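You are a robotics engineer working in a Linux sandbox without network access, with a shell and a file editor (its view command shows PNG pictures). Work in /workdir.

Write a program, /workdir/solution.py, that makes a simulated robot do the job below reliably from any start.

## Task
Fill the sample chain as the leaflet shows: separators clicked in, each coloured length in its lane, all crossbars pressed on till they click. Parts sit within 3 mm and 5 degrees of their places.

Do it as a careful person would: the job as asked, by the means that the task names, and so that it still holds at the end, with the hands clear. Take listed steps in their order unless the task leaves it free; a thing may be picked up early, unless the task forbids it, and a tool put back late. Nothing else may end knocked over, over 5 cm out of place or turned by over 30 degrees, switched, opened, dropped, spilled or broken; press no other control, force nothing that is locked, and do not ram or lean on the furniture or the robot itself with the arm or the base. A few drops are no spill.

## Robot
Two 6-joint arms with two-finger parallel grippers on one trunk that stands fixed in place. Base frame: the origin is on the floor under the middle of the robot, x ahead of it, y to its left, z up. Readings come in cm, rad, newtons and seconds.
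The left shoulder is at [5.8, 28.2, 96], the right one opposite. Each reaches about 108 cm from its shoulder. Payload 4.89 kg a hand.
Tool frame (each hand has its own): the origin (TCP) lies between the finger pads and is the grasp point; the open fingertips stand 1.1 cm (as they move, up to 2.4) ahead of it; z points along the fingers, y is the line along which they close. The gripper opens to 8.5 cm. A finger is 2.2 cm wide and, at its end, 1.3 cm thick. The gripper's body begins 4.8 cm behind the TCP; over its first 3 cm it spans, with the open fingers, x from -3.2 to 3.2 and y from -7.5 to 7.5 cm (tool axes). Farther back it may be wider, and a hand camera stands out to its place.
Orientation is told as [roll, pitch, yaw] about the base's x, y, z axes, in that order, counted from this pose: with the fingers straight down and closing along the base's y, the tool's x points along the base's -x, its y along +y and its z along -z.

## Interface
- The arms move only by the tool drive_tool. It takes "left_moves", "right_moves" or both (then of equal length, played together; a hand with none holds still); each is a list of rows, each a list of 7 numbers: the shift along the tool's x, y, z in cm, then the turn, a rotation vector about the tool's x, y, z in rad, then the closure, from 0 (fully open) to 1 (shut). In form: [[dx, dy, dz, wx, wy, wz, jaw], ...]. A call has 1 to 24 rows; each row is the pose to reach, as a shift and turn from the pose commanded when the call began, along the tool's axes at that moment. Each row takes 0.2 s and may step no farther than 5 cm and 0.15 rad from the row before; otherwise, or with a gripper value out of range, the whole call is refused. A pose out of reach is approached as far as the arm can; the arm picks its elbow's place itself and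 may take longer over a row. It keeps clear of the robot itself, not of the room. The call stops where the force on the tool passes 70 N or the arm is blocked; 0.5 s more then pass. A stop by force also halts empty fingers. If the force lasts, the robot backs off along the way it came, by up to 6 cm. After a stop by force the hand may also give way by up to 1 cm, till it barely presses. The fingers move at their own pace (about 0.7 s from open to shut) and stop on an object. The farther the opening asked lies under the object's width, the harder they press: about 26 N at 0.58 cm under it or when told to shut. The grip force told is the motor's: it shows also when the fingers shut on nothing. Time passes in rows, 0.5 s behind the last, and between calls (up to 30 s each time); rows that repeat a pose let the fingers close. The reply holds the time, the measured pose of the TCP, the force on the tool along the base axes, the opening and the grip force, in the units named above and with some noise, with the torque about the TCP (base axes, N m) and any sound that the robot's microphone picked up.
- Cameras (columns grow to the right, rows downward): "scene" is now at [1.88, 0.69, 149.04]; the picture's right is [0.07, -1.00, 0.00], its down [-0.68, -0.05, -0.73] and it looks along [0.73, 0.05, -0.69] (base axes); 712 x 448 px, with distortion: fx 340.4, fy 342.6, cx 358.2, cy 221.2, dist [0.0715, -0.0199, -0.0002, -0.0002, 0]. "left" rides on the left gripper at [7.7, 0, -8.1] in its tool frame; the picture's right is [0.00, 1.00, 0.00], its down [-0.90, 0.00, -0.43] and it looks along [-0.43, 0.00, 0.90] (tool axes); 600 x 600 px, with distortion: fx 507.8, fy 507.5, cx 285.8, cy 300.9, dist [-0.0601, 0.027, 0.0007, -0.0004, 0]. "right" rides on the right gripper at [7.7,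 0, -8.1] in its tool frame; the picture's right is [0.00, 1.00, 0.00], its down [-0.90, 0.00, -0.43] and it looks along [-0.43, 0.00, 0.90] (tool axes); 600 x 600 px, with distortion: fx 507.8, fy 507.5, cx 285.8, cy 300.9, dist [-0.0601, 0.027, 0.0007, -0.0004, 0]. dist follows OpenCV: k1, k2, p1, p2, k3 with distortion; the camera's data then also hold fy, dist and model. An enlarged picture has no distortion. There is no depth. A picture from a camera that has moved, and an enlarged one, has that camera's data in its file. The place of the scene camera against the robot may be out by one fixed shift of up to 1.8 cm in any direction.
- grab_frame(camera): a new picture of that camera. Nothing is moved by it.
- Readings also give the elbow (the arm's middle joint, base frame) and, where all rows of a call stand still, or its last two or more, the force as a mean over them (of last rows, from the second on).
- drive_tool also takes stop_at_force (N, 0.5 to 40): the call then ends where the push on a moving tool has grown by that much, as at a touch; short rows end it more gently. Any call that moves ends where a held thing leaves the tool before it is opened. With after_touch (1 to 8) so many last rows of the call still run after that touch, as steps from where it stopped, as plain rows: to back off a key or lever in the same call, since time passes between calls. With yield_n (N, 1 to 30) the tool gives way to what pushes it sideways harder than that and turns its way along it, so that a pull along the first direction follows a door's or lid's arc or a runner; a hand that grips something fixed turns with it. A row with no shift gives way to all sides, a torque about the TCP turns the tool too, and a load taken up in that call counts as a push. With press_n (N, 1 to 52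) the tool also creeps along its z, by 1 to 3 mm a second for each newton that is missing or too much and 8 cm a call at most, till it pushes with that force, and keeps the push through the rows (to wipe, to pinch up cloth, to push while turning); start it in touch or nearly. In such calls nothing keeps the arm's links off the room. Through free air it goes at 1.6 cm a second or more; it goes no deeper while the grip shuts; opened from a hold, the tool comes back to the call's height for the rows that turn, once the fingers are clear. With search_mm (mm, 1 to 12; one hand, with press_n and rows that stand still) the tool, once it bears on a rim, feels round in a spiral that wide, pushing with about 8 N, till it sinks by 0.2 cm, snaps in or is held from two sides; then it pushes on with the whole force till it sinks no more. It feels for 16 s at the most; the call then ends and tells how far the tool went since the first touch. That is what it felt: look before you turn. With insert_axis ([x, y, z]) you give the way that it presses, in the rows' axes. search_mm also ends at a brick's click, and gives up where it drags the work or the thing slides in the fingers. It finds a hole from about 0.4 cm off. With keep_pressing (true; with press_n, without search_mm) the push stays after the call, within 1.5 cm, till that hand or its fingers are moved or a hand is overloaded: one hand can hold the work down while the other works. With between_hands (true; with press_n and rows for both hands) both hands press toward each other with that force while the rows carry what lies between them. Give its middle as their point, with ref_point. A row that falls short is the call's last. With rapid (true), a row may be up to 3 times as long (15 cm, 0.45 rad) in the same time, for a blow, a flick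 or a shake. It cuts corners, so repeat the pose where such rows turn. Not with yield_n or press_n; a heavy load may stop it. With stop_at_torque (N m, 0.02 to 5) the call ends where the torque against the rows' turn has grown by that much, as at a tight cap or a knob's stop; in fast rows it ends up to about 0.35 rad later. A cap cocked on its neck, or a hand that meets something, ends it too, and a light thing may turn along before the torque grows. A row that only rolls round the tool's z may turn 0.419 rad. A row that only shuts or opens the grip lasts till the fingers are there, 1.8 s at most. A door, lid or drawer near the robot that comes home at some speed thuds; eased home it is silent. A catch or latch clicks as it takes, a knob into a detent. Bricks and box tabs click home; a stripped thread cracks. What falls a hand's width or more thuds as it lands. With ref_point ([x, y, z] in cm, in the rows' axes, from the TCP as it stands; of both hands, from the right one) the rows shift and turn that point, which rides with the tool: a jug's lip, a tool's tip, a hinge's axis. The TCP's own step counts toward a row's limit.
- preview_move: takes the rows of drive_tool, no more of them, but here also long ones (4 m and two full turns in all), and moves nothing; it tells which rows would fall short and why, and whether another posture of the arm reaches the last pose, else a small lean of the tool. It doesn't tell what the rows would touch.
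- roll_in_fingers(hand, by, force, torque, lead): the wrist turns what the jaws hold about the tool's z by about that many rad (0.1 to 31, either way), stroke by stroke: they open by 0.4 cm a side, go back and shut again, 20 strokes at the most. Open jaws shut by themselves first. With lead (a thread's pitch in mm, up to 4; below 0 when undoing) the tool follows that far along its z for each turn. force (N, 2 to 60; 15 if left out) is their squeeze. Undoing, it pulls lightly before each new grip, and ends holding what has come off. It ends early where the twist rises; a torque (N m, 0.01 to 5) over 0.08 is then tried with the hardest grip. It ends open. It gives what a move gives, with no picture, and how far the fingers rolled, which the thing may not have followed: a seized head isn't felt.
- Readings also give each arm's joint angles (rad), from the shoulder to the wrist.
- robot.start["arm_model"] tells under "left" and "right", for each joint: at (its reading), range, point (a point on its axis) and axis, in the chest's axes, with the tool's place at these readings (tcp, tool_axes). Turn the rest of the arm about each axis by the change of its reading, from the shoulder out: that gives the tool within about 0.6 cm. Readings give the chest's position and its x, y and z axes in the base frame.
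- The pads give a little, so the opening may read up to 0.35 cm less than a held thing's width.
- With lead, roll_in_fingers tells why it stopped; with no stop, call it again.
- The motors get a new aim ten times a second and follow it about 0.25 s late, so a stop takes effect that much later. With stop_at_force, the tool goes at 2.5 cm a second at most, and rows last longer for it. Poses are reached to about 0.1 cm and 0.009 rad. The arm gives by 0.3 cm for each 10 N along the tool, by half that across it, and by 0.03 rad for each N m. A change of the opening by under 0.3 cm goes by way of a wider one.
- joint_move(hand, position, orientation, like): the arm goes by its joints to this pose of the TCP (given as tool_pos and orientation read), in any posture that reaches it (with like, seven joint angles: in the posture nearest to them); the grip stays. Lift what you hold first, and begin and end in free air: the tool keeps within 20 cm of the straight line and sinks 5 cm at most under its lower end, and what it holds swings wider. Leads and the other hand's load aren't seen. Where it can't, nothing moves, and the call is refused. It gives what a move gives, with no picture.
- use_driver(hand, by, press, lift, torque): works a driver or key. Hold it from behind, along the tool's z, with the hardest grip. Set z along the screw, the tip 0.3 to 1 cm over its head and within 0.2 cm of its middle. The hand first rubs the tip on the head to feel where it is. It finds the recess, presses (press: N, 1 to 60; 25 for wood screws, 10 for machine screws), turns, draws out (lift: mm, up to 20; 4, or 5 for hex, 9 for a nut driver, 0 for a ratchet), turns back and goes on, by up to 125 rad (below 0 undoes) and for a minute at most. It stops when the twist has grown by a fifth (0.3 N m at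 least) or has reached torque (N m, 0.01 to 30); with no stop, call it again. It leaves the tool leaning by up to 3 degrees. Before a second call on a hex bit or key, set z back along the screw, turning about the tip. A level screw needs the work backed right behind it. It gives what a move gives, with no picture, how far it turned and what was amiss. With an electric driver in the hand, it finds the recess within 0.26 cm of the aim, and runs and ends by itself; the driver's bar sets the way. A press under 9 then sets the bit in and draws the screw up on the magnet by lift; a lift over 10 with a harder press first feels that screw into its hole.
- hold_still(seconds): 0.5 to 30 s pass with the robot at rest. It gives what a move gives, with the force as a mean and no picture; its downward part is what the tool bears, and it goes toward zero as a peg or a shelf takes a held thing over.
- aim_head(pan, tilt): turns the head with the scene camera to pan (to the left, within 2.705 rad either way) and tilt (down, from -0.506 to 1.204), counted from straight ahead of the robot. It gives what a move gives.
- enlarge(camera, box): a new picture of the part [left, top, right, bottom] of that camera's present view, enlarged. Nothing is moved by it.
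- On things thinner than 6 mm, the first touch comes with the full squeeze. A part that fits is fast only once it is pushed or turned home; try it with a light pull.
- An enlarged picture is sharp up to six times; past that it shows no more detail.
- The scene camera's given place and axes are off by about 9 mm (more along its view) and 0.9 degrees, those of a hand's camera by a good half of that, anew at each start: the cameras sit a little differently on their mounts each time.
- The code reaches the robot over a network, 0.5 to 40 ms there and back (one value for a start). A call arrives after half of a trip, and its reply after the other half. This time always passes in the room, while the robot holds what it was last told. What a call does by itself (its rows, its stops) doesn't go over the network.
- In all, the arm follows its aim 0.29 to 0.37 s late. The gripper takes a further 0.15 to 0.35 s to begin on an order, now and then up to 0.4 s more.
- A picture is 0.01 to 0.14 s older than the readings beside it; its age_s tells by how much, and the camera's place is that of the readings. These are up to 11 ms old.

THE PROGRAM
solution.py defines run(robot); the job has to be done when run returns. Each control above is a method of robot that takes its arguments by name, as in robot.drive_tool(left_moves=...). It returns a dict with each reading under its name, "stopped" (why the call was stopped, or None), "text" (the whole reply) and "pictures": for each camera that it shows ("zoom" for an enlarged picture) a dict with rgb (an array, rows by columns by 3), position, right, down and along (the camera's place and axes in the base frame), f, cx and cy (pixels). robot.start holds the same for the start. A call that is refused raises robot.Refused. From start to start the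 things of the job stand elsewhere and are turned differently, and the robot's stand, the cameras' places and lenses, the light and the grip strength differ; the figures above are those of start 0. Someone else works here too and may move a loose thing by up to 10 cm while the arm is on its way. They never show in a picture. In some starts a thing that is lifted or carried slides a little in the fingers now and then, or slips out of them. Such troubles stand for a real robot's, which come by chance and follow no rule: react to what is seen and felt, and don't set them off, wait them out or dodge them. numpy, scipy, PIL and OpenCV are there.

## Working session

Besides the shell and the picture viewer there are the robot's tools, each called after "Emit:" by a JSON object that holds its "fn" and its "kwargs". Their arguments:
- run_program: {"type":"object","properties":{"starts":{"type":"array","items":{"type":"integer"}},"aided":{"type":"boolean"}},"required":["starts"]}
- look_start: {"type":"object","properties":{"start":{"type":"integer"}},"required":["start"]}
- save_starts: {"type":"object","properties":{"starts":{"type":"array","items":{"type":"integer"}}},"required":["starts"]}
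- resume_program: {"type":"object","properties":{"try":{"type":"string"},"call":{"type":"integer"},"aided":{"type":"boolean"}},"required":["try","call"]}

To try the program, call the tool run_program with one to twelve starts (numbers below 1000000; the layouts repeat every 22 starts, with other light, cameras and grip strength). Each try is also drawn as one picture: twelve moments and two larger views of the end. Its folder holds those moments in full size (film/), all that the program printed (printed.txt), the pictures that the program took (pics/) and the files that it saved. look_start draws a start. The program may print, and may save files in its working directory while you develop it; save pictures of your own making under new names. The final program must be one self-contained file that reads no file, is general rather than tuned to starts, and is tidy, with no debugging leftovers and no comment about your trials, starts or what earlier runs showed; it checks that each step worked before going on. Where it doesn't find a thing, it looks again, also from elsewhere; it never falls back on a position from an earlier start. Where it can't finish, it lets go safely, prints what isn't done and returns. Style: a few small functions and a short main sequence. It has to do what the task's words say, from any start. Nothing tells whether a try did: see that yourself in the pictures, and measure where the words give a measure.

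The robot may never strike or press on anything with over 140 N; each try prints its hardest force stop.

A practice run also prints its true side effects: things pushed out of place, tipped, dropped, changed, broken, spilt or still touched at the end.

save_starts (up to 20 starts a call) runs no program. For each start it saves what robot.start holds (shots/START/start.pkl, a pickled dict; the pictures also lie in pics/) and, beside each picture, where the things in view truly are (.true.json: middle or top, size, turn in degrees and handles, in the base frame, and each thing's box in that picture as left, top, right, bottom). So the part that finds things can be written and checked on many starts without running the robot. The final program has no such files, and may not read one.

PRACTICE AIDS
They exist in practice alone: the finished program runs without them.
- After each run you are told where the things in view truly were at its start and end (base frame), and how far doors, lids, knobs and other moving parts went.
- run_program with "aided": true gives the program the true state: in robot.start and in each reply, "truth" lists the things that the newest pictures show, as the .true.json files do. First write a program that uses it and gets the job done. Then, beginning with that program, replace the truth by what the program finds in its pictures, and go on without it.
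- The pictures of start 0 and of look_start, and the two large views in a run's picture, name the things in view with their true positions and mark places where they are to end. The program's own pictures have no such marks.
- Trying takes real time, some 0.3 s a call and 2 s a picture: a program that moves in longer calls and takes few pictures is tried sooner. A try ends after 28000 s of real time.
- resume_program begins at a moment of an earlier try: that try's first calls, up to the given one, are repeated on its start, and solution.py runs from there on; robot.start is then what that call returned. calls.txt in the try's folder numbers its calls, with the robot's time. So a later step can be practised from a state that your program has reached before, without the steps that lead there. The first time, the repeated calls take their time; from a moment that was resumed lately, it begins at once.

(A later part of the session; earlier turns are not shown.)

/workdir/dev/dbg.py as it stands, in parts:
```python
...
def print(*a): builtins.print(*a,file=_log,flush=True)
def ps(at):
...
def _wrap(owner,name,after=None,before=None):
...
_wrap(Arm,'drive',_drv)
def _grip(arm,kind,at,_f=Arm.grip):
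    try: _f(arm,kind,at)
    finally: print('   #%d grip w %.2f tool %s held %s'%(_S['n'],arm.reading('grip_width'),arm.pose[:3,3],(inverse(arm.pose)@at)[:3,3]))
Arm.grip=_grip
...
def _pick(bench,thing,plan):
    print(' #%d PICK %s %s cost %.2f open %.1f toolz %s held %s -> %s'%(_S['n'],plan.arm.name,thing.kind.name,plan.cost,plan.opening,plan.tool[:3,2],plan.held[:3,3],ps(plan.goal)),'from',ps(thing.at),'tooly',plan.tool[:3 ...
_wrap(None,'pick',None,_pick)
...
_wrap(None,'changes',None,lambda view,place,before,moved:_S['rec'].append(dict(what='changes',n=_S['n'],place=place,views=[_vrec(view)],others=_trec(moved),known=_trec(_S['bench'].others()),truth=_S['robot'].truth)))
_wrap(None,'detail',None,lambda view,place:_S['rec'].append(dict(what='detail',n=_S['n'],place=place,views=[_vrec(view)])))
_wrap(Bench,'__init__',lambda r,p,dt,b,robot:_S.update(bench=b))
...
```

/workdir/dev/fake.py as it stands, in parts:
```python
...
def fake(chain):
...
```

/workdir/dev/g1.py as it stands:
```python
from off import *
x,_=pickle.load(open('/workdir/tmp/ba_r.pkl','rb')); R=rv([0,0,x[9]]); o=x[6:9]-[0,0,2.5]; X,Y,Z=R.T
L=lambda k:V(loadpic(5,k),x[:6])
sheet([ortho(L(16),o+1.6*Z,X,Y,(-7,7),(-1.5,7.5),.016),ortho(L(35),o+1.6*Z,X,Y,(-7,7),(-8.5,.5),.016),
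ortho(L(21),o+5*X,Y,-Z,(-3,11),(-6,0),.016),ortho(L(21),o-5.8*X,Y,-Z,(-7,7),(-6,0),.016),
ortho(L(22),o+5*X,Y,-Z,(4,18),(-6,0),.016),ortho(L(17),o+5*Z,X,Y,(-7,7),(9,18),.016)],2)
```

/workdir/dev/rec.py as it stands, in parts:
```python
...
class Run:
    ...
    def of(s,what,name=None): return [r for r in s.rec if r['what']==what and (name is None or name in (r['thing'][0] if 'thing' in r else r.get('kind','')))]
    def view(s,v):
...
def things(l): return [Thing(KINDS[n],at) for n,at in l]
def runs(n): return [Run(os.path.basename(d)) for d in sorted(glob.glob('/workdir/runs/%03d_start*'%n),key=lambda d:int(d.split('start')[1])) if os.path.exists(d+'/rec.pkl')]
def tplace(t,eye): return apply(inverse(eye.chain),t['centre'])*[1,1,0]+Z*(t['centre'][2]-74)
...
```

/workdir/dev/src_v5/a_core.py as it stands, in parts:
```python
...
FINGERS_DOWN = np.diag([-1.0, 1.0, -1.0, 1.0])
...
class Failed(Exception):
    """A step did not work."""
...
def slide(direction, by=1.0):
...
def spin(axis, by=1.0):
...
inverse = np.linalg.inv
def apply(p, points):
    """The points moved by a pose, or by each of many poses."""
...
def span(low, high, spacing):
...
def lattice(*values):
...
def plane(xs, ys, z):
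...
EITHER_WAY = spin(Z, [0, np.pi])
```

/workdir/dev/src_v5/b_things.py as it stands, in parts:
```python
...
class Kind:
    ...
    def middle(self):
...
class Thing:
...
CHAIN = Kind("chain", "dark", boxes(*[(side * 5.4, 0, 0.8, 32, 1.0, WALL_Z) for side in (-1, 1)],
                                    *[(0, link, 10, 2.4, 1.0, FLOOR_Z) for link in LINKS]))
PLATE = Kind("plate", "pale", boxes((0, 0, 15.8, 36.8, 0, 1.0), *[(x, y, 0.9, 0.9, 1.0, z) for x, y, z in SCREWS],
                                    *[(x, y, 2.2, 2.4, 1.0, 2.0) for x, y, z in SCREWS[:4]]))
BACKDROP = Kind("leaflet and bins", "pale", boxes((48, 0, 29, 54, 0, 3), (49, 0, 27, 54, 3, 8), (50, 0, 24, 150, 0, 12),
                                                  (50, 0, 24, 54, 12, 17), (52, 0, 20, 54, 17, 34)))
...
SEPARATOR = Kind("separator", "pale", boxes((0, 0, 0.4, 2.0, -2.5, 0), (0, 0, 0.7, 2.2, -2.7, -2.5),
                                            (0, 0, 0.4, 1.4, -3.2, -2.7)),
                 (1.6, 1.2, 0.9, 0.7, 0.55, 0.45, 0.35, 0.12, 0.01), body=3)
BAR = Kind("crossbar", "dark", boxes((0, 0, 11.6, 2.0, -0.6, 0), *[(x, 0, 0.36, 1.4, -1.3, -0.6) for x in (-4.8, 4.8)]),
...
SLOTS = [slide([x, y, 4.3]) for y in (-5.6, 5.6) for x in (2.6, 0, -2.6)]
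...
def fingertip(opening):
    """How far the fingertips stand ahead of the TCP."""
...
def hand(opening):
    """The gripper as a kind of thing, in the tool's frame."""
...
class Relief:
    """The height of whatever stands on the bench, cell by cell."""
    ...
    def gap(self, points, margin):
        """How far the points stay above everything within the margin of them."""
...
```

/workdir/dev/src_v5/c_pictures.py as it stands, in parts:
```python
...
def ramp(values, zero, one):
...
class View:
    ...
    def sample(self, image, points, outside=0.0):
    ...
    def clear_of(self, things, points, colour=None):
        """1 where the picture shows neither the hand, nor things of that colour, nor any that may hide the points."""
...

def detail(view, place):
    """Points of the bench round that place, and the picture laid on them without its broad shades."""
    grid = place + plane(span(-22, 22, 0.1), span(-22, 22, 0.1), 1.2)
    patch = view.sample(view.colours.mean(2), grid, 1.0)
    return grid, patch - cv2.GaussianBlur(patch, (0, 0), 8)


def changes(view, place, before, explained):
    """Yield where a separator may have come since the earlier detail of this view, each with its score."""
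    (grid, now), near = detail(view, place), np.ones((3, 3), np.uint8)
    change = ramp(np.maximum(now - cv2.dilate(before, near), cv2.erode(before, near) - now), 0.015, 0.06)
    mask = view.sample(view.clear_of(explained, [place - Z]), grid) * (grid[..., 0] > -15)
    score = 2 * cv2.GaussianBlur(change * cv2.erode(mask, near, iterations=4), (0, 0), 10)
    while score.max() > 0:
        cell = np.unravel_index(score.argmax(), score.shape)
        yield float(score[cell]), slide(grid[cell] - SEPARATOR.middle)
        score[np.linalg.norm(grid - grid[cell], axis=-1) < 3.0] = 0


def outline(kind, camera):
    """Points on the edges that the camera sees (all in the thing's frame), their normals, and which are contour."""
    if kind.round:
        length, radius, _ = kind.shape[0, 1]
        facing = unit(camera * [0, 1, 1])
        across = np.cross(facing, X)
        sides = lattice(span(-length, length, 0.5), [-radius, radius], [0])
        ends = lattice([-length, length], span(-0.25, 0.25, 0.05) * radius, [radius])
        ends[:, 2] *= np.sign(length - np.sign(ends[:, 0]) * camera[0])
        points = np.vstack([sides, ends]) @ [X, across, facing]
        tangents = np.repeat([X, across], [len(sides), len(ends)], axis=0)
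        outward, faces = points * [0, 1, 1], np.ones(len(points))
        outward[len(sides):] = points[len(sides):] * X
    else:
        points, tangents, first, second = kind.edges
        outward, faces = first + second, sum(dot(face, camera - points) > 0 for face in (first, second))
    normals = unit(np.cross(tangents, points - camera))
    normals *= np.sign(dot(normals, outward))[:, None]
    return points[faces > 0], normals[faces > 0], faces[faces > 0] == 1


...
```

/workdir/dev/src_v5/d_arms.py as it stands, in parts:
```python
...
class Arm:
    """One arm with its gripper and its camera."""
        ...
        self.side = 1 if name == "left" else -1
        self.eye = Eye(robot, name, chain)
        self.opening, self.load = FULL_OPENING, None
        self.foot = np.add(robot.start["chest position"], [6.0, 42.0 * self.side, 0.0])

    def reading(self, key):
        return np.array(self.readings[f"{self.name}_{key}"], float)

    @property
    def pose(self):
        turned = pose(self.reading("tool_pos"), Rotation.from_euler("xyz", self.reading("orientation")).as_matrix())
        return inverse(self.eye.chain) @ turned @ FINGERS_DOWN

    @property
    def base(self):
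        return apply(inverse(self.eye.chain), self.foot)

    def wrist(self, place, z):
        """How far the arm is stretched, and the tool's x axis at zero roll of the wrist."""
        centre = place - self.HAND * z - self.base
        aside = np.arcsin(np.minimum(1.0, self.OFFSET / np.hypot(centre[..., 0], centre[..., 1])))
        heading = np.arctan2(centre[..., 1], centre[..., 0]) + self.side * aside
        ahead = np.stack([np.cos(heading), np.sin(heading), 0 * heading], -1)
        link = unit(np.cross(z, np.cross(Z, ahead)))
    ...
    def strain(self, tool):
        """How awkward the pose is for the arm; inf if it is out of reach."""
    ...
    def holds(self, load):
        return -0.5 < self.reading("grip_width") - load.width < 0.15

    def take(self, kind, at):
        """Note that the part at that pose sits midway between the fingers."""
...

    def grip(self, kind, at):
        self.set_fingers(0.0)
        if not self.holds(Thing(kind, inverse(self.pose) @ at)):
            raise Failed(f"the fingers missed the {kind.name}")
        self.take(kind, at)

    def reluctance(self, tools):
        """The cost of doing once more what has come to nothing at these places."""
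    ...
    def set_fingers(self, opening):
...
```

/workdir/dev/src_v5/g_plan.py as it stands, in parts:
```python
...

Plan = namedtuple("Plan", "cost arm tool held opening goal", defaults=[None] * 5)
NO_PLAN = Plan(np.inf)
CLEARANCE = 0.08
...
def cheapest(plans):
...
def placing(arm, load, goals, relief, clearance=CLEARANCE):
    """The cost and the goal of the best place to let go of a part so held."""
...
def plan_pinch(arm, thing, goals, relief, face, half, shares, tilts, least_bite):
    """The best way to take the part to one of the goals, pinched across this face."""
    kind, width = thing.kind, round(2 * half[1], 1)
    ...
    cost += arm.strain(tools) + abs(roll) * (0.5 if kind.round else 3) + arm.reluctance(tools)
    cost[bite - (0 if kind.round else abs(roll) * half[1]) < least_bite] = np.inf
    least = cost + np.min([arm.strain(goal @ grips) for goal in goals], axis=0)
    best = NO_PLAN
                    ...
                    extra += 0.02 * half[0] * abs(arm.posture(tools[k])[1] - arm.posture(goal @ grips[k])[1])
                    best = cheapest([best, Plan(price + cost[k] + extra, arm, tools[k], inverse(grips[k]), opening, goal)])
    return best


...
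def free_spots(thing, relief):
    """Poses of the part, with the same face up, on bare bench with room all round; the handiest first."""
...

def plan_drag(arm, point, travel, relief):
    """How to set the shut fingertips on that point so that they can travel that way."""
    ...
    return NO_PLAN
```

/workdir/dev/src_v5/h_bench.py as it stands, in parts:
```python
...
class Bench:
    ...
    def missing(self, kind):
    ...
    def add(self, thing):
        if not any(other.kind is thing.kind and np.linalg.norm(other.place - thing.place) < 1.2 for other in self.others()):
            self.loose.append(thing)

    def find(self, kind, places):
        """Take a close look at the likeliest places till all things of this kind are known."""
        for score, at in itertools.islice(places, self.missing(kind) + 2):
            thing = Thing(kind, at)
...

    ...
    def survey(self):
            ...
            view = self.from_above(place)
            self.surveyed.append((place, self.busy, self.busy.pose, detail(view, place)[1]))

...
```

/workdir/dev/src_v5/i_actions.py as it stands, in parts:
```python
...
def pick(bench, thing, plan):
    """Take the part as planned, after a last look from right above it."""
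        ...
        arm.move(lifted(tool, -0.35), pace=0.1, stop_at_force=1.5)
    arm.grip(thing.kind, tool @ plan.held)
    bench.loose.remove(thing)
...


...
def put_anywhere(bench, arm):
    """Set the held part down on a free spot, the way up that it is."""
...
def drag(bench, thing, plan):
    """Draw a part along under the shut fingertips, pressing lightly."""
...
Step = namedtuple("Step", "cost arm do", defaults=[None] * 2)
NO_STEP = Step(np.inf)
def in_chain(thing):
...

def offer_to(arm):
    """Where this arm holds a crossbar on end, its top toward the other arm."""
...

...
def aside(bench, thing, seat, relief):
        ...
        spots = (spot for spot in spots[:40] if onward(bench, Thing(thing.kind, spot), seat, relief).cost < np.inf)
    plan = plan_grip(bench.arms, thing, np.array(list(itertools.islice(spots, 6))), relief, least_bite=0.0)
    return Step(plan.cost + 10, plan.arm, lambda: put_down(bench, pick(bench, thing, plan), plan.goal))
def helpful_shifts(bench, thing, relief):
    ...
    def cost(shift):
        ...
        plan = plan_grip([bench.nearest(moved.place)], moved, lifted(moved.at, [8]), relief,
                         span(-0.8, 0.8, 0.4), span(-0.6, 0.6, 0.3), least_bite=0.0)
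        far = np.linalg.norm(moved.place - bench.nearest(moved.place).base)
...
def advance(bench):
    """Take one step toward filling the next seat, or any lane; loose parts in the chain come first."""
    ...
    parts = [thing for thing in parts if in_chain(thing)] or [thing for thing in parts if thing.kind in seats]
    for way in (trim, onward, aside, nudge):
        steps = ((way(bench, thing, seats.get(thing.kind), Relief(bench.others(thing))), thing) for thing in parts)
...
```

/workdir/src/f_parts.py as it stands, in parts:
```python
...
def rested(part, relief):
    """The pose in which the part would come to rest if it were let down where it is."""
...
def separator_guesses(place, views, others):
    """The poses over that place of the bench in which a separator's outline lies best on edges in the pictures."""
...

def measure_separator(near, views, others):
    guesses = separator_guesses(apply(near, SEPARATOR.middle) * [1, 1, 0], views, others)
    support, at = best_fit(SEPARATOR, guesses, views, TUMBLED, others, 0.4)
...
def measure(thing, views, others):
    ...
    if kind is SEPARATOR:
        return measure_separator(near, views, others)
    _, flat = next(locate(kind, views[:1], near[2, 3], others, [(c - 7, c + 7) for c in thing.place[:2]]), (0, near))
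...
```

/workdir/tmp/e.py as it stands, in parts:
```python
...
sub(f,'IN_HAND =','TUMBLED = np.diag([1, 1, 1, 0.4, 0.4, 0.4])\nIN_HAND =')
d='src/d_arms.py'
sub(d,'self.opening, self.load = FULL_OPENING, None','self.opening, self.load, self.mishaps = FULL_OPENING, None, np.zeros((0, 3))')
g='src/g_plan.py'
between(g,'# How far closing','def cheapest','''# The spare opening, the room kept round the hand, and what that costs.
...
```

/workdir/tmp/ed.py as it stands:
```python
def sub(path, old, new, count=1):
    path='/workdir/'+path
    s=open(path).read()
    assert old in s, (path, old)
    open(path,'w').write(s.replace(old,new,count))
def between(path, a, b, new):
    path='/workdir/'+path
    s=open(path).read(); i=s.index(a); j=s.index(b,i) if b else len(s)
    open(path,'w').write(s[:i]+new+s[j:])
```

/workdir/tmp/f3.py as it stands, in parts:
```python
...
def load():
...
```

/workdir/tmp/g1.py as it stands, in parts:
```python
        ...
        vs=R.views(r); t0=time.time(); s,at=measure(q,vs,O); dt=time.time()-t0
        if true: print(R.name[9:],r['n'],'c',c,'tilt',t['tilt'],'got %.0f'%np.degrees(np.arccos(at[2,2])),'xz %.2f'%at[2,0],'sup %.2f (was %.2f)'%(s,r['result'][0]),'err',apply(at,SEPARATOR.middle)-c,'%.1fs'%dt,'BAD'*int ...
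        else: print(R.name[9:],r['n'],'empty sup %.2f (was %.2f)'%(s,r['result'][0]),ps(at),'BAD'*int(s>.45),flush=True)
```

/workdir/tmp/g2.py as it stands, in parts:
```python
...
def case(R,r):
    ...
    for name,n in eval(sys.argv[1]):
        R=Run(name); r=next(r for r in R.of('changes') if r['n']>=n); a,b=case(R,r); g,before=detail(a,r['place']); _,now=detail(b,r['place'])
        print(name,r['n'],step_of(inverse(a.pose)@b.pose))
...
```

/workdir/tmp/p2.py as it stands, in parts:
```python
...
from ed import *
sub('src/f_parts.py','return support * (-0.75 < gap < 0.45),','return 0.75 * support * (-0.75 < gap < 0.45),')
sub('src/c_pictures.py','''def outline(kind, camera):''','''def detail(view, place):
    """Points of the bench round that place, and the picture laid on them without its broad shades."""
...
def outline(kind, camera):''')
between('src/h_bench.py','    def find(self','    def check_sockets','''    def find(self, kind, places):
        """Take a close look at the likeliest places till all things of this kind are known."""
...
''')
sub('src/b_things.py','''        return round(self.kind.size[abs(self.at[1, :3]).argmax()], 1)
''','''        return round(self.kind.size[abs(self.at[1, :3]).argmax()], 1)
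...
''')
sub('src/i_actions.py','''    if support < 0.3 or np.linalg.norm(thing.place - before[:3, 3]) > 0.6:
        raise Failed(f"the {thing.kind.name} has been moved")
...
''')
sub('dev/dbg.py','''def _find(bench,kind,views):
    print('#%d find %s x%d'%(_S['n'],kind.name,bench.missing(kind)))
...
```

View /workdir/tmp/v.png

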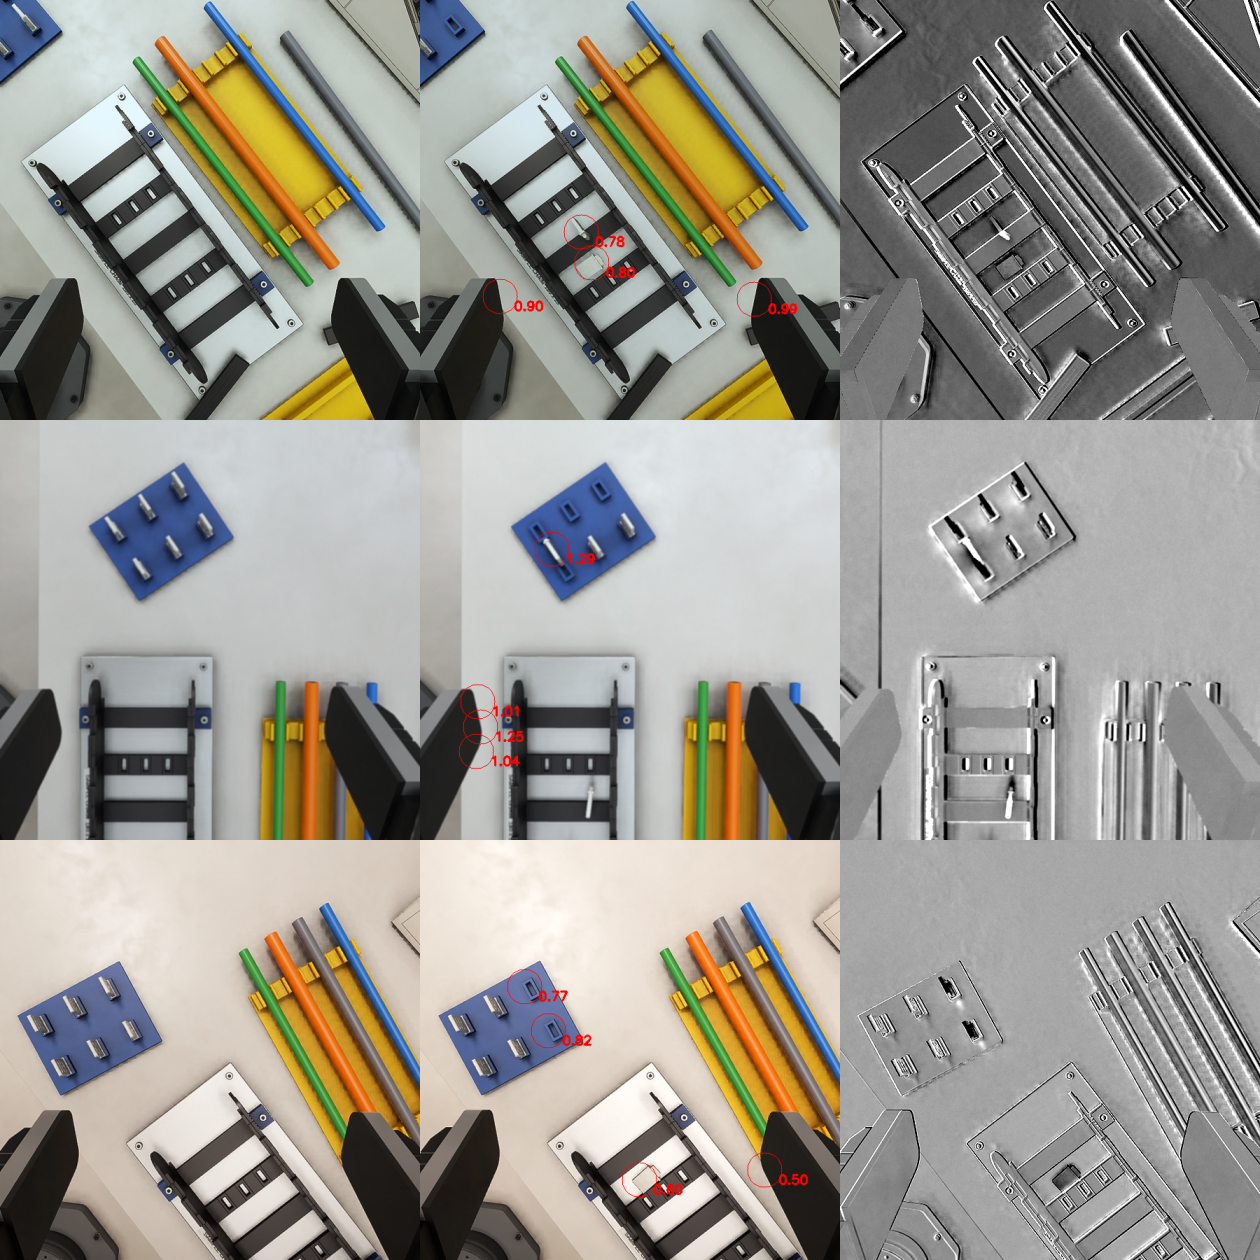

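```bash
cd /workdir; python3 - <<'EOF'
exec(open('/workdir/tmp/ed.py').read())
between('src/c_pictures.py','def detail(','def outline(','''def ground_plan(view, place):
    """Points of the bench round that place, and the picture's brightness at them."""
    grid = place + plane(span(-22, 22, 0.1), span(-22, 22, 0.1), 1.2)
    return grid, view.sample(view.colours.mean(2), grid, 1.0) + 0.1


def changes(view, place, before, explained):
    """Yield where a separator may have come since the earlier ground plan of this view, each with its score."""
    (grid, now), near = ground_plan(view, place), np.ones((3, 3), np.uint8)
    now *= 128 / np.float32(cv2.medianBlur(np.uint8(np.clip(128.5 * now / before, 32, 255)), 71))
    change = ramp(np.maximum(now - cv2.dilate(before, near), cv2.erode(before, near) - now), 0.03, 0.09)
    mask = view.sample(view.clear_of(explained, [place - Z]), grid) * (grid[..., 0] > -15)
    score = cv2.GaussianBlur(change * cv2.erode(mask, near, iterations=4), (0, 0), 10)
    while score.max() > 0:
        cell = np.unravel_index(score.argmax(), score.shape)
        yield 2 * float(score[cell]), slide(grid[cell] - SEPARATOR.middle)
        score[np.linalg.norm(grid - grid[cell], axis=-1) < 3.0] = 0


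''')
sub('src/h_bench.py','detail(view, place)[1]','ground_plan(view, place)[1]')
sub('dev/dbg.py',"_wrap(None,'detail',","_wrap(None,'ground_plan',")
EOF
sed -i 's/detail(a,/ground_plan(a,/; s/detail(b,/ground_plan(b,/' tmp/g2.py
cat > tmp/g3.py <<'EOF'
__name__='x'; exec(open('/workdir/tmp/g2.py').read()); cv2.setNumThreads(2)
T=[];F=[]
for R in runs(19):
    for r in R.of('changes'):
        a,b=case(R,r); g,before=ground_plan(a,r['place']); K=things(r['known']); eye=b.eye
        allsep=[tplace(t,eye) for t in r['truth'] if t['name']=='separator']
        unk=[c for c in allsep if not any(o.kind is SEPARATOR and np.linalg.norm(middle(o)-c)<0.8 for o in K)]
        m=b.clear_of([],[r['place']-Z]); unk=[c for c in unk if b.sample(m,c[None])[0]>.9 and abs(c-r['place'])[:2].max()<21]
        C=[(s,apply(at,SEPARATOR.middle)) for s,at in itertools.islice(changes(b,r['place'],before,things(r['others'])),6)]
        for c in unk:
            hit=[(k,s) for k,(s,p) in enumerate(C) if np.linalg.norm((p-c)[:2])<2.0]; T.append((hit[0][1] if hit else 0,hit[0][0] if hit else -1,R.name[9:],r['n'],c.round(1).tolist()))
        F+=[(s,R.name[9:],r['n'],p[:2].round(1).tolist()) for s,p in C if s>.1 and not any(np.linalg.norm((p-c)[:2])<3.6 for c in unk)]
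print(len(T),'true');[print('%.2f'%t[0],*t[1:]) for t in sorted(T)[:14]]; print('ranks',np.bincount([t[1]+1 for t in T]))
print(len(F),'false',[(x,sum(f[0]>x for f in F)) for x in(.15,.25,.4)]);[print('%.2f'%t[0],*t[1:]) for t in sorted(F)[::-1][:16]]
EOF
time python3 tmp/g3.py
```

```text
81 true
0.00 -1 29 576 [2.7, 1.6, 2.5]
0.24 3 30 632 [1.0, -8.0, 1.3]
0.32 4 29 621 [2.5, 2.4, 2.3]
0.48 4 35 420 [0.6, 11.2, 3.2]
0.51 3 29 621 [1.5, 8.4, 1.3]
0.53 3 37 432 [-2.3, -3.0, 1.5]
0.57 1 36 333 [11.1, 17.5, 0.3]
0.59 3 38 834 [-2.4, 6.4, 2.6]
0.60 1 35 479 [0.6, 11.2, 3.2]
0.61 1 38 357 [-2.4, 6.4, 2.6]
0.61 1 36 386 [2.5, 0.4, 3.2]
0.62 1 26 365 [0.8, 1.6, 2.5]
0.63 1 38 602 [-2.4, 6.4, 2.6]
0.63 2 26 482 [0.8, 1.6, 2.5]
ranks [ 1 36 27  6  8  3]
297 false [(0.15, 286), (0.25, 241), (0.4, 190)]
1.58 38 706 [-6.2, 35.8]
1.57 38 565 [-6.3, 35.8]
1.55 38 766 [-6.3, 35.9]
1.50 38 706 [-0.8, 34.1]
1.49 25 534 [-2.7, 8.0]
1.46 38 565 [-0.7, 34.3]
1.46 38 766 [-0.8, 34.4]
1.45 38 437 [-0.7, 34.3]
1.37 35 420 [-1.0, -3.1]
1.36 26 426 [-1.1, -2.9]
1.34 30 715 [2.7, 11.4]
1.31 30 632 [2.7, 11.5]
1.30 25 327 [-0.9, 8.0]
1.25 26 754 [-4.8, 0.0]
1.24 25 364 [-1.0, 8.2]
1.20 25 475 [-1.0, 8.2]
real	0m21.769s
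user	0m21.609s
sys	0m0.661s
```

```bash
cd /workdir; python3 - <<'EOF'
exec(open('/workdir/tmp/ed.py').read())
sub('src/c_pictures.py','view.clear_of(explained, [place - Z])','view.clear_of(explained, place + lattice([-40, 40], [-40, 40], [-1]))')
EOF
time python3 tmp/g3.py
```

```text
81 true
0.24 1 30 632 [1.0, -8.0, 1.3]
0.32 2 29 621 [2.5, 2.4, 2.3]
0.33 2 29 576 [2.7, 1.6, 2.5]
0.48 0 35 420 [0.6, 11.2, 3.2]
0.51 1 29 621 [1.5, 8.4, 1.3]
0.53 1 37 432 [-2.3, -3.0, 1.5]
0.57 1 36 333 [11.1, 17.5, 0.3]
0.58 0 29 379 [-1.6, 30.8, 1.9]
0.59 2 38 834 [-2.4, 6.4, 2.6]
0.60 2 26 670 [-1.1, -2.8, 1.3]
0.60 1 35 479 [0.6, 11.2, 3.2]
0.61 0 38 357 [-2.4, 6.4, 2.6]
0.61 0 36 386 [2.5, 0.4, 3.2]
0.62 0 26 365 [0.8, 1.6, 2.5]
ranks [ 0 54 19  6  2]
83 false [(0.15, 62), (0.25, 24), (0.4, 12)]
1.16 30 466 [-1.2, 8.3]
1.08 30 466 [7.1, -2.0]
0.99 30 466 [7.1, 1.0]
0.95 30 466 [7.0, -14.6]
0.85 30 670 [7.1, -7.5]
0.71 30 715 [7.0, -1.9]
0.65 30 715 [7.1, 1.1]
0.61 30 715 [7.1, -4.9]
0.55 36 451 [4.4, 22.0]
0.53 36 415 [8.2, 34.5]
0.42 36 415 [4.2, 32.5]
0.42 36 415 [10.7, 29.5]
0.38 29 379 [2.5, 37.0]
0.38 26 754 [-5.8, 0.0]
0.32 30 544 [-1.9, 8.6]
0.32 36 415 [2.9, 25.5]
real	0m27.040s
user	0m24.843s
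sys	0m0.836s
```

```bash
cd /workdir; cat tmp/t1.py | cut -c1-240; python3 - <<'EOF'
exec(open('/workdir/tmp/ed.py').read())
sub('src/b_things.py','''    @property
    def points(self):
        return apply(self.at, self.kind.points)
''','''    @property
    def middle(self):
        return apply(self.at, self.kind.middle)

    @property
    def points(self):
        return apply(self.at, self.kind.points)
''')
sub('src/b_things.py','(1.6, 1.2, 0.9, 0.7, 0.55, 0.45, 0.35, 0.12, 0.01)','(1.6, 1.2, 0.9, 0.7, 0.55, 0.45, 0.35, 0.27)')
sub('src/h_bench.py','np.linalg.norm(other.place - thing.place) < 1.2','np.linalg.norm(other.middle - thing.middle) < 1.2')
sub('src/h_bench.py','self.missing(kind) + 2)','self.missing(kind) + 3)')
sub('src/f_parts.py','''def measure_separator(near, views, others):
    guesses = separator_guesses(apply(near, SEPARATOR.middle) * [1, 1, 0], views, others)''','''def measure_separator(place, views, others):
    guesses = separator_guesses(place * [1, 1, 0], views, others)''')
sub('src/f_parts.py','return measure_separator(near, views, others)','return measure_separator(thing.middle, views, others)')
# gentle grips
sub('src/d_arms.py','''        return -0.5 < self.reading("grip_width") - load.width < 0.15
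''','''        return -0.5 < self.reading("grip_width") - load.width < 0.2 and self.reading("grip_force") > 2.5
''')
sub('src/d_arms.py','''    def grip(self, kind, at):
        self.set_fingers(0.0)
        if not self.holds(Thing(kind, inverse(self.pose) @ at)):
            raise Failed(f"the fingers missed the {kind.name}")
        self.take(kind, at)
''','''    def grip(self, kind, at, gently=False):
        """Shut the fingers on the part; gently where the pads get so little of it that they would ride over it."""
        part = Thing(kind, inverse(self.pose) @ at)
        for opening in (part.width - 0.28, part.width - 0.48) if gently else (0.0,):
            self.set_fingers(opening)
            if self.holds(part):
                return self.take(kind, at)
        raise Failed(f"the fingers missed the {kind.name}")
''')
sub('src/g_plan.py','Plan = namedtuple("Plan", "cost arm tool held opening goal", defaults=[None] * 5)','Plan = namedtuple("Plan", "cost arm tool goal held opening bite", defaults=[None] * 6)')
sub('src/g_plan.py','''    cost[bite - (0 if kind.round else abs(roll) * half[1]) < least_bite] = np.inf
''','''    bite -= 0 if kind.round else abs(roll) * half[1]
    cost[bite < least_bite] = np.inf
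''')
sub('src/g_plan.py','''                    best = cheapest([best, Plan(price + cost[k] + extra, arm, tools[k], inverse(grips[k]), opening, goal)])
''','''                    plan = Plan(price + cost[k] + extra, arm, tools[k], goal, inverse(grips[k]), opening, bite[k])
                    best = cheapest([best, plan])
''')
between('src/g_plan.py','def plan_drag(',None,'''def plan_drag(arm, point, travel, relief, twist=0.0):
    """How to set the shut fingertips on that point so that they can travel and twist that way."""
    leans = [(0, 0), *((pitch, 0) for pitch in (-0.35, 0.35, -0.7, 0.7)), (0, -0.2), (0, 0.2)]
    yaw, lean, x, y = lattice(np.arange(12) * np.pi / 6, range(len(leans)), *[span(-1.2, 1.2, 0.3)] * 2).T
    pitch, roll = np.take(leans, lean.astype(int), axis=0).T
    tips = slide(X, 1.1 * np.sign(pitch)) @ slide(Y, np.sign(roll)) @ slide(Z, -fingertip(0))
    tools = slide(X, x) @ slide(Y, y) @ spin(Z, yaw) @ spin(Y, pitch) @ spin(X, -roll) @ FINGERS_DOWN @ tips
    ways = [slide(point + share * travel) @ spin(Z, share * twist) @ tools for share in (0, 0.5, 1)]
    cost = arm.strain(ways[0]) + x ** 2 + y ** 2 + abs(pitch) + abs(roll) + arm.reluctance(ways[0]) / 3
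    cost[(lean > 0) & (np.hypot(x, y) > 0.65)] = np.inf
    for batch in np.array_split(np.argsort(cost)[:np.isfinite(cost).sum()], 12):
        for way in ways:
            batch = batch[relief.gap(apply(way[batch], hand(0.0).points), 0.1) > CLEARANCE]
        for k in batch[:1]:
            return Plan(cost[k], arm, ways[0][k], ways[-1][k])
    return NO_PLAN
''')
sub('src/i_actions.py','arm.grip(thing.kind, tool @ plan.held)','arm.grip(thing.kind, tool @ plan.held, gently=plan.bite < 0.25)')
sub('src/i_actions.py','''def offer_to(arm):''','''def fish(bench, thing, _seat, relief):
    """The step toward lifting a separator that lies flat between the floor bars.

    The fingers get down there only at one place, with the knuckle on the tenon's side leaning over the wall.
    """
    middle, axis = thing.middle, thing.at[:3, 2]
    if thing.kind is not SEPARATOR or middle[2] > 1.52 or abs(thing.at[2, 0]) < 0.9 or any(abs(middle[:2]) > [5, 10]):
        return NO_STEP
    side, twist = -np.sign(axis[0]), -np.arctan(axis[1] / axis[0])
    place = np.array([1.25 * side, 5.6 * (middle[1] // 5.6) + 2.8, 1.25])
    shift = (place - middle) * [1, 1, 0]
    if abs(shift[0]) > 0.22 or abs(twist) > 0.12:
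        top = middle + [0, 0, 0.35]
        plans = (cheapest(plan_drag(arm, top, share * shift, relief, share * twist) for arm in bench.arms) for share in (1, 0.4))
        plan = next((plan for plan in plans if plan.arm), NO_PLAN)
        return Step(plan.cost, plan.arm, lambda: drag(bench, thing, plan))
    tools = (slide(place - X * shift) @ spin(Y, -0.1 * side) @ spin(Z, np.pi / 2 - twist / 2) @ FINGERS_DOWN
             @ slide(Z, -fingertip(3.7)) @ EITHER_WAY)
    arm, tool = min(itertools.product(bench.arms, tools), key=lambda pair: pair[0].strain(pair[1]))
    plan = Plan(0, arm, tool, None, inverse(tool) @ thing.at, 3.7, 0.15)
    return Step(arm.strain(tool), arm, lambda: put_anywhere(bench, pick(bench, thing, plan)))


def offer_to(arm):''')
sub('src/i_actions.py','for way in (trim, onward, aside, nudge):','for way in (trim, fish, onward, aside, nudge):')
sub('src/i_actions.py','np.array(list(itertools.islice(spots, 6))), relief, least_bite=0.0)','np.array(list(itertools.islice(spots, 6))), relief, least_bite=0.12)')
sub('src/i_actions.py','span(-0.8, 0.8, 0.4), span(-0.6, 0.6, 0.3), least_bite=0.0)','span(-0.8, 0.8, 0.4), span(-0.6, 0.6, 0.3), least_bite=0.12)')
sub('dev/dbg.py','''def _grip(arm,kind,at,_f=Arm.grip):
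    try: _f(arm,kind,at)
    finally: print('   #%d grip w %.2f tool %s held %s'%(_S['n'],arm.reading('grip_width'),''','''def _grip(arm,kind,at,gently=False,_f=Arm.grip):
    try: _f(arm,kind,at,gently)
    finally: print('   #%d grip%s w %.2f f %.0f tool %s held %s'%(_S['n'],' gently'*int(gently),arm.reading('grip_width'),arm.reading('grip_force'),''')
sub('dev/dbg.py',"plan.held[:3,3],ps(plan.goal))","plan.held[:3,3],ps(plan.goal) if plan.goal is not None else None)+' bite %.2f'%plan.bite")
EOF
grep -n "PICK" dev/dbg.py | cut -c1-400
```

```text
exec(open('/workdir/dev/fake.py').read())
import resource
def state_bench(run,k):
    st=[r for r in pickle.load(open(f'/workdir/runs/{run}/rec.pkl','rb')) if r['what']=='state'][k]
    b=fake(st['cal']['left'][0]); b.loose,b.seated=([Thing(KINDS[n],at,True) for n,at in st[k]] for k in('loose','seated'))
    for t in b.seated: t.at=min((s for k,s in SEATS if k is t.kind),key=lambda s:abs(s-t.at).sum())
    return b
LOG=[]
def pick(bench,thing,plan):
    print('  PICK',plan.arm.name,thing.kind.name,ps(thing.at),'cost %.2f open %.1f'%(plan.cost,plan.opening),'toolz',plan.tool[:3,2],'held',plan.held[:3,3],'->',ps(plan.goal))
    bench.loose.remove(thing); plan.arm.load=Thing(thing.kind,plan.held); return plan.arm
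def put_down(bench,arm,goal): bench.loose.append(Thing(arm.load.kind,goal,True))
def click_in(bench,arm,seat): bench.seated.append(Thing(arm.load.kind,seat))
def lay(bench,arm,goal): bench.loose.append(Thing(arm.load.kind,LANES[arm.load.kind].copy(),True))
def hand_over(bench,arm,offer): return arm
def drag(bench,thing,plan):
    print('  DRAG',plan.arm.name,thing.kind.name,ps(thing.at),'tool',ps(plan.tool),'by',plan.goal[:3,3]-plan.tool[:3,3]); bench.tried.append(plan.tool[:3,3])
    if thing.kind is BAR and on_edge(thing): thing.at=levelled(thing.at)@slide(Z,-.6)@spin(X,np.pi)
    thing.at=slide(plan.goal[:3,3]-plan.tool[:3,3])@thing.at; thing.at=rested(thing,Relief(bench.others(thing)))
def play(b,n=40):
    for k in range(n):
        if not b.empty_seats(): print('DONE'); return
        t=time.time()
        try: advance(b)
        except Failed as e: print('FAILED',e); return
        if time.time()-t>2: print('     %.1fs'%(time.time()-t))
if __name__=='__main__':
  for run in sys.argv[1:]:
    print('==',run); t=time.time(); play(state_bench(run,0)); print('total %.0fs rss %.0f'%(time.time()-t,resource.getrusage(0).ru_maxrss/1e3))
62:    print(' #%d PICK %s %s cost %.2f open %.1f toolz %s held %s -> %s'%(_S['n'],plan.arm.name,thing.kind.name,plan.cost,plan.opening,plan.tool[:3,2],plan.held[:3,3],ps(plan.goal) if plan.goal is not None else None)+' bite %.2f'%plan.bite,'from',ps(thing.at),'tooly',plan.tool[:3,1])
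```

```bash
cd /workdir; cat dev/fake.py | cut -c1-200; sed -i "s/^        if true: print(/        if true: pickle.dump((R.name,r['n'],r['views'][0]['chain'],r['others'],at),open('\/workdir\/tmp\/fallen_%s_%d.pkl'%(R.name,r['n']),'wb'))\n        if true: print(/" tmp/g1.py; (python3 tmp/g1.py 0 true > tmp/o0 2>&1 & python3 tmp/g1.py 1 true > tmp/o1 2>&1; wait); cat tmp/o0 tmp/o1 | grep -c .; grep BAD tmp/o0 tmp/o1
cat > tmp/t2.py <<'EOF'
__name__='x'; exec(open('/workdir/tmp/t1.py').read()); cv2.setNumThreads(1)
OUT=[]
def pick(bench,thing,plan):
    OUT.append('pick(%.1f b%.2f w%.1f)'%(plan.cost,plan.bite,plan.opening)); bench.loose.remove(thing); plan.arm.load=Thing(thing.kind,plan.held); plan.arm.fakepose=plan.tool; return plan.arm
def put_down(bench,arm,goal): OUT.append('up' if goal[2,2]>.9 else 'down'); bench.loose.append(Thing(arm.load.kind,goal,True))
def put_anywhere(bench,arm):
    relief=Relief(bench.others()); _,goal=placing(arm,arm.load,free_spots(Thing(SEPARATOR,arm.fakepose@arm.load.at),relief)[:60],relief); OUT.append('FISHED'); put_down(bench,arm,goal)
def drag(bench,thing,plan):
    OUT.append('drag(%.1f %.1f)'%tuple((plan.goal[:3,3]-plan.tool[:3,3])[:2])); bench.tried.append(plan.tool[:3,3])
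    thing.at=plan.goal@inverse(plan.tool)@thing.at; thing.at=rested(thing,Relief(bench.others(thing)))
def trial(chain,others,at,seated=None):
    b=fake(chain); O=[t for t in things(others) if t.kind not in(CHAIN,PLATE,BACKDROP)]
    O=[t for t in O if not(t.kind is SEPARATOR and (in_chain(t) or t.at[2,2]<.99)) and not (t.kind is not SEPARATOR and t.kind.depths and in_chain(t))]
    th=Thing(SEPARATOR,at,True); b.loose=[th]; b.seated=[Thing(t.kind,t.at) for t in O]+[Thing(SEPARATOR,s) for s in SLOTS[:seated or 0]]; n=len(b.seated); OUT.clear(); t=time.time()
    for k in range(7):
        try: advance(b)
        except Failed as e: OUT.append('FAILED'); break
        if len(b.seated)>n: OUT.append('ok'); break
    else: OUT.append('LOOP')
    return 'mid %s xz %.2f yz %.2f zz %.2f  '%(apply(at,SEPARATOR.middle).round(1),*at[2,:3])+' '.join(OUT)+' %.0fs'%(time.time()-t)
F=[pickle.load(open(f,'rb')) for f in sorted(glob.glob('/workdir/tmp/fallen_*.pkl'))]
if sys.argv[2]=='real':
    for name,n,chain,others,at in F[int(sys.argv[1])::2]: print(name[9:],n,trial(chain,others,at),flush=True)
EOF
(python3 tmp/t2.py 0 real > tmp/o0 2>&1 & python3 tmp/t2.py 1 real > tmp/o1 2>&1; wait); cat tmp/o0 tmp/o1 | sort | cut -c1-220
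```

```text
import pickle,glob,sys,types,time
exec(compile(''.join(open(f).read() for f in sorted(glob.glob('/workdir/src/*.py'))),'src','exec'))
np.set_printoptions(precision=2, suppress=True, linewidth=190)
def ps(at):
    return '(%.1f %.1f %.1f | yaw %.0f xz %.2f yz %.2f zz %.2f)'%(*at[:3,3],np.degrees(np.arctan2(at[1,0],at[0,0])),at[2,0],at[2,1],at[2,2])
KINDS={k.name:k for k in(*LANES,STAND,TRAY,RACK,BAR,SEPARATOR,CHAIN,PLATE,BACKDROP)}
def fake(chain):
    st=pickle.load(open('/workdir/shots/0/start.pkl','rb'))
    b=Bench(types.SimpleNamespace(start=st))
    for a in b.arms: a.eye.chain=chain
    return b
def from_truth(run):
    log,cal=pickle.load(open(f'/workdir/runs/{run}/views.pkl','rb'))
    b=fake(cal['left'][0]); T=next(d for tag,d,cam in log if tag=='truth')
    for t in T:
        c=apply(inverse(cal['left'][0]),t['centre']); c[2]=t['centre'][2]-74; y=np.radians(t['yaw']); n=t['name']
        k={'crossbar':BAR,'separator':SEPARATOR,'separator stand':STAND,'crossbar stand':TRAY,'cable rest':RACK}.get(n) or next((k for k in LANES if k.colour in n and 'sample' in n),None)
        if k is None: continue
        at=slide(c)@spin(Z,y+(0 if k.round or k is RACK else np.pi/2))
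        if k is BAR and t['tilt']>40: at=at@spin(X,np.radians(t['tilt']))
        mid=np.array([k.shape[:,0].min(0),k.shape[:,1].max(0)]).mean(0)
        b.loose.append(Thing(k,at@slide(-mid)))
    return b
46
tmp/o0:26 497 c [-1.14 -2.77  1.3 ] tilt 94 got 94 xz -1.00 sup 0.00 (was 0.00) err [ 0.11 -0.03  0.06] 5.3s BAD
                                                                           ~~~~~^^^^^^^^^^^^^^^^^
                                                                           ~~~~~^^^^^^^^^^^^^^^^^
                                 ^^^^^^
                                 ^^^^^^
    b=fake(chain); O=[t for t in things(others) if t.kind not in(CHAIN,PLATE,BACKDROP)]
    b=fake(chain); O=[t for t in things(others) if t.kind not in(CHAIN,PLATE,BACKDROP)]
    for name,n,chain,others,at in F[int(sys.argv[1])::2]: print(name[9:],n,trial(chain,others,at),flush=True)
    for name,n,chain,others,at in F[int(sys.argv[1])::2]: print(name[9:],n,trial(chain,others,at),flush=True)
  File "/workdir/tmp/t2.py", line 12, in trial
  File "/workdir/tmp/t2.py", line 12, in trial
  File "/workdir/tmp/t2.py", line 23, in <module>
  File "/workdir/tmp/t2.py", line 23, in <module>
NameError: name 'things' is not defined. Did you mean: 'Thing'?
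NameError: name 'things' is not defined. Did you mean: 'Thing'?
Traceback (most recent call last):
Traceback (most recent call last):
```

```bash
cd /workdir; sed -i 's/^OUT=\[\]/OUT=[]\ndef things(l): return [Thing(KINDS[n],at) for n,at in l]/' tmp/t2.py; (python3 tmp/t2.py 0 real > tmp/o0 2>&1 & python3 tmp/t2.py 1 real > tmp/o1 2>&1; wait); cat tmp/o0 tmp/o1 | sort | tr -s ' ' | cut -c1-220
```

```text
23 426 mid [-1.1 -7.9 1.3] xz -1.00 yz 0.01 zz -0.06 drag(2.4 -0.5) pick(0.0 b0.15 w3.7) FISHED down pick(5.5 b0.40 w3.6) up pick(0.0 b1.60 w3.6) ok 2s
23 482 mid [13.4 21.3 0.3] xz -1.00 yz -0.03 zz -0.07 pick(7.3 b0.30 w2.7) up pick(0.1 b1.60 w3.6) ok 1s
23 558 mid [ 5.5 27.8 0.3] xz -1.00 yz 0.02 zz -0.02 pick(1.8 b0.40 w4.6) down pick(5.4 b0.40 w3.6) up pick(0.1 b1.60 w3.6) ok 5s
23 594 mid [ 9.3 17.8 0.7] xz -0.94 yz -0.02 zz 0.35 pick(3.4 b0.75 w3.6) up pick(0.1 b1.60 w3.6) ok 1s
25 342 mid [-2.6 -8.9 2.5] xz -0.00 yz 0.96 zz -0.26 pick(1.0 b1.20 w1.6) down pick(3.8 b1.60 w2.1) up pick(0.0 b1.60 w3.6) ok 6s
25 483 mid [-5.4 23.9 0.3] xz -1.00 yz -0.01 zz -0.06 pick(7.4 b0.30 w2.7) up pick(0.0 b1.60 w3.6) ok 1s
25 512 mid [-3.1 7.8 1.7] xz -0.96 yz 0.04 zz -0.28 pick(1.9 b0.55 w3.1) down pick(5.5 b0.40 w3.6) up pick(0.1 b1.60 w3.6) ok 4s
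25 540 mid [-5.2 21.3 0.5] xz -0.99 yz -0.12 zz -0.09 pick(2.0 b0.40 w4.6) down pick(5.5 b0.40 w3.6) up pick(0.1 b1.60 w3.6) ok 6s
26 489 mid [-3.5 -1.1 1.8] xz -1.00 yz 0.00 zz -0.03 pick(2.2 b0.30 w4.6) down pick(5.4 b0.40 w3.6) up pick(0.0 b1.60 w3.6) ok 3s
26 497 mid [-1. -2.8 1.4] xz -1.00 yz -0.03 zz -0.06 drag(2.3 0.0) pick(0.0 b0.15 w3.7) FISHED down pick(6.1 b0.40 w3.1) up pick(0.1 b1.60 w3.6) ok 2s
26 505 mid [0.8 1.6 2.4] xz 0.01 yz 0.93 zz -0.37 pick(9.2 b0.28 w1.6) up pick(0.1 b1.60 w3.6) ok 1s
26 693 mid [1.5 7.3 1.7] xz -0.96 yz -0.11 zz -0.25 pick(1.6 b0.55 w3.6) down pick(5.4 b0.40 w3.6) up pick(0.0 b1.60 w3.6) ok 3s
26 883 mid [-5.6 26.8 1.2] xz 0.00 yz 0.97 zz 0.25 pick(2.8 b1.60 w2.1) up pick(0.1 b1.60 w3.6) ok 1s
29 326 mid [ 1. -8.7 1.4] xz -1.00 yz 0.06 zz -0.03 drag(-2.2 0.3) pick(0.0 b0.15 w3.7) FISHED down pick(5.5 b0.40 w3.6) up pick(0.0 b1.60 w3.6) ok 1s
29 334 mid [2.6 1.7 2.6] xz 0.00 yz 0.91 zz 0.41 pick(3.4 b1.53 w1.6) up pick(0.1 b1.60 w3.6) ok 1s
29 387 mid [-1.7 30.9 1.8] xz -0.00 yz 0.96 zz 0.28 pick(3.1 b1.10 w2.1) up pick(0.0 b1.60 w3.6) ok 1s
29 584 mid [-1.2 0.6 3.2] xz -0.00 yz 0.00 zz 1.00 pick(0.0 b1.60 w3.6) ok 0s
29 654 mid [1.5 8.5 1.3] xz -1.00 yz 0.02 zz -0.06 drag(-2.7 -0.2) pick(0.0 b0.15 w3.7) FISHED down pick(5.4 b0.40 w3.6) up pick(0.0 b1.60 w3.6) ok 1s
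30 385 mid [0.7 1.6 1.7] xz -0.95 yz 0.02 zz -0.31 pick(2.2 b0.45 w3.6) down pick(5.5 b0.40 w3.6) up pick(0.1 b1.60 w3.6) ok 3s
30 472 mid [ 2.6 11.5 1.9] xz -1.00 yz -0.00 zz -0.06 pick(1.3 b0.55 w3.6) down pick(5.6 b0.40 w3.6) up pick(0.0 b1.60 w3.6) ok 3s
30 558 mid [ 7.9 34.3 0.7] xz -0.96 yz -0.00 zz -0.29 pick(1.4 b0.55 w3.6) down pick(5.6 b0.40 w3.6) up pick(0.0 b1.60 w3.6) ok 3s
30 677 mid [ 0.9 -8. 1.3] xz -1.00 yz 0.00 zz -0.05 drag(-2.1 -0.4) pick(0.0 b0.15 w3.7) FISHED down pick(5.5 b0.40 w3.6) up pick(0.0 b1.60 w3.6) ok 1s
30 736 mid [-0.9 5.6 2.5] xz -0.00 yz 1.00 zz -0.04 pick(5.2 b1.03 w2.1) up pick(0.1 b1.60 w3.6) ok 1s
34 359 mid [ 4.1 19.7 0.9] xz -0.92 yz -0.22 zz -0.31 pick(1.7 b0.55 w3.6) down pick(5.8 b0.40 w3.6) up pick(0.0 b1.60 w3.6) ok 3s
34 406 mid [-1.4 22.9 0.9] xz -0.00 yz 1.00 zz -0.04 pick(4.9 b1.50 w2.1) up pick(0.0 b1.60 w3.6) ok 1s
34 447 mid [2.9 9. 1.7] xz -0.99 yz -0.00 zz 0.12 drag(-3.1 1.8) pick(1.8 b0.40 w4.6) down pick(5.5 b0.40 w3.6) up pick(0.0 b1.60 w3.6) ok 12s
35 380 mid [ 0.5 -0.2 2.5] xz 0.01 yz 1.00 zz -0.05 pick(5.6 b0.60 w2.1) up pick(0.3 b1.60 w3.6) ok 1s
35 457 mid [ 0.7 11.2 3.2] xz -0.01 yz 0.04 zz 1.00 pick(0.0 b1.60 w3.6) ok 0s
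35 487 mid [ 1.2 24.5 1.2] xz -0.00 yz 0.97 zz 0.26 pick(2.7 b1.60 w2.1) up pick(0.1 b1.60 w3.6) ok 1s
35 524 mid [-2.8 20.3 1. ] xz 0.01 yz 1.00 zz -0.02 pick(5.5 b1.13 w1.6) up pick(0.0 b1.60 w3.6) ok 1s
36 339 mid [11.2 17.5 0.3] xz -1.00 yz -0.01 zz -0.05 drag(-1.8 3.1) pick(1.6 b0.55 w3.6) down pick(5.8 b0.40 w3.6) up pick(0.1 b1.60 w3.6) ok 11s
36 347 mid [1.3 8.8 1.4] xz -0.99 yz 0.07 zz -0.07 drag(-2.6 -0.4) pick(0.0 b0.15 w3.7) FISHED down pick(5.5 b0.40 w3.6) up pick(0.0 b1.60 w3.6) ok 1s
36 392 mid [2.6 0.4 3.2] xz 0.01 yz -0.00 zz 1.00 pick(0.0 b1.60 w3.6) ok 0s
36 429 mid [ 7.6 21. 0.3] xz -1.00 yz 0.03 zz -0.05 pick(6.3 b0.30 w3.6) up pick(0.1 b1.60 w3.6) ok 1s
36 483 mid [ 5.4 23.8 0.6] xz -0.93 yz 0.37 zz -0.06 pick(2.0 b0.40 w4.6) down pick(5.8 b0.40 w3.6) up pick(0.0 b1.60 w3.6) ok 3s
37 364 mid [9.1 7. 0.3] xz -1.00 yz -0.02 zz -0.07 pick(3.1 b0.20 w4.1) down pick(5.7 b0.40 w3.6) up pick(0.1 b1.60 w3.6) ok 3s
37 411 mid [-0.9 9. 1.6] xz -0.98 yz -0.04 zz 0.22 drag(1.4 2.4) pick(1.8 b0.40 w4.6) down pick(5.4 b0.40 w3.6) up pick(0.0 b1.60 w3.6) ok 12s
37 457 mid [ 1.6 -7.9 1.3] xz -1.00 yz -0.03 zz -0.05 drag(-2.9 -0.5) pick(0.0 b0.15 w3.7) FISHED down pick(5.5 b0.40 w3.6) up pick(0.0 b1.60 w3.6) ok 1s
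37 468 mid [-2.2 -3. 1.4] xz -1.00 yz -0.01 zz 0.09 drag(1.0 0.2) pick(0.0 b0.15 w3.7) FISHED down pick(5.7 b0.40 w3.6) up pick(0.1 b1.60 w3.6) ok 1s
37 498 mid [ 7.8 27.5 2.2] xz -0.04 yz 0.01 zz 1.00 pick(0.0 b1.60 w3.6) ok 0s
38 364 mid [-2.4 6.5 2.5] xz 0.00 yz 1.00 zz -0.01 pick(5.8 b0.73 w2.1) up pick(0.1 b1.60 w3.6) ok 1s
38 401 mid [-0.8 34.3 0.9] xz -1.00 yz 0.01 zz -0.06 pick(3.4 b0.30 w2.7) down pick(5.5 b0.40 w3.6) up pick(0.1 b1.60 w3.6) ok 3s
38 481 mid [ 1.3 -8.4 1.3] xz -1.00 yz -0.00 zz -0.04 drag(-2.5 0.0) pick(0.0 b0.15 w3.7) FISHED down pick(5.5 b0.40 w3.6) up pick(0.0 b1.60 w3.6) ok 1s
38 528 mid [-6.3 35.9 1.2] xz -0.98 yz 0.05 zz 0.20 pick(4.6 b0.40 w3.6) up pick(0.1 b1.60 w3.6) ok 1s
38 701 mid [0.7 7.6 2.3] xz 0.01 yz 0.95 zz 0.31 pick(3.4 b0.80 w2.1) up pick(0.1 b1.60 w3.6) ok 1s
38 840 mid [ 0.7 14.8 2.6] xz 0.00 yz 0.00 zz 1.00 pick(0.0 b1.60 w3.6) ok 0s
```

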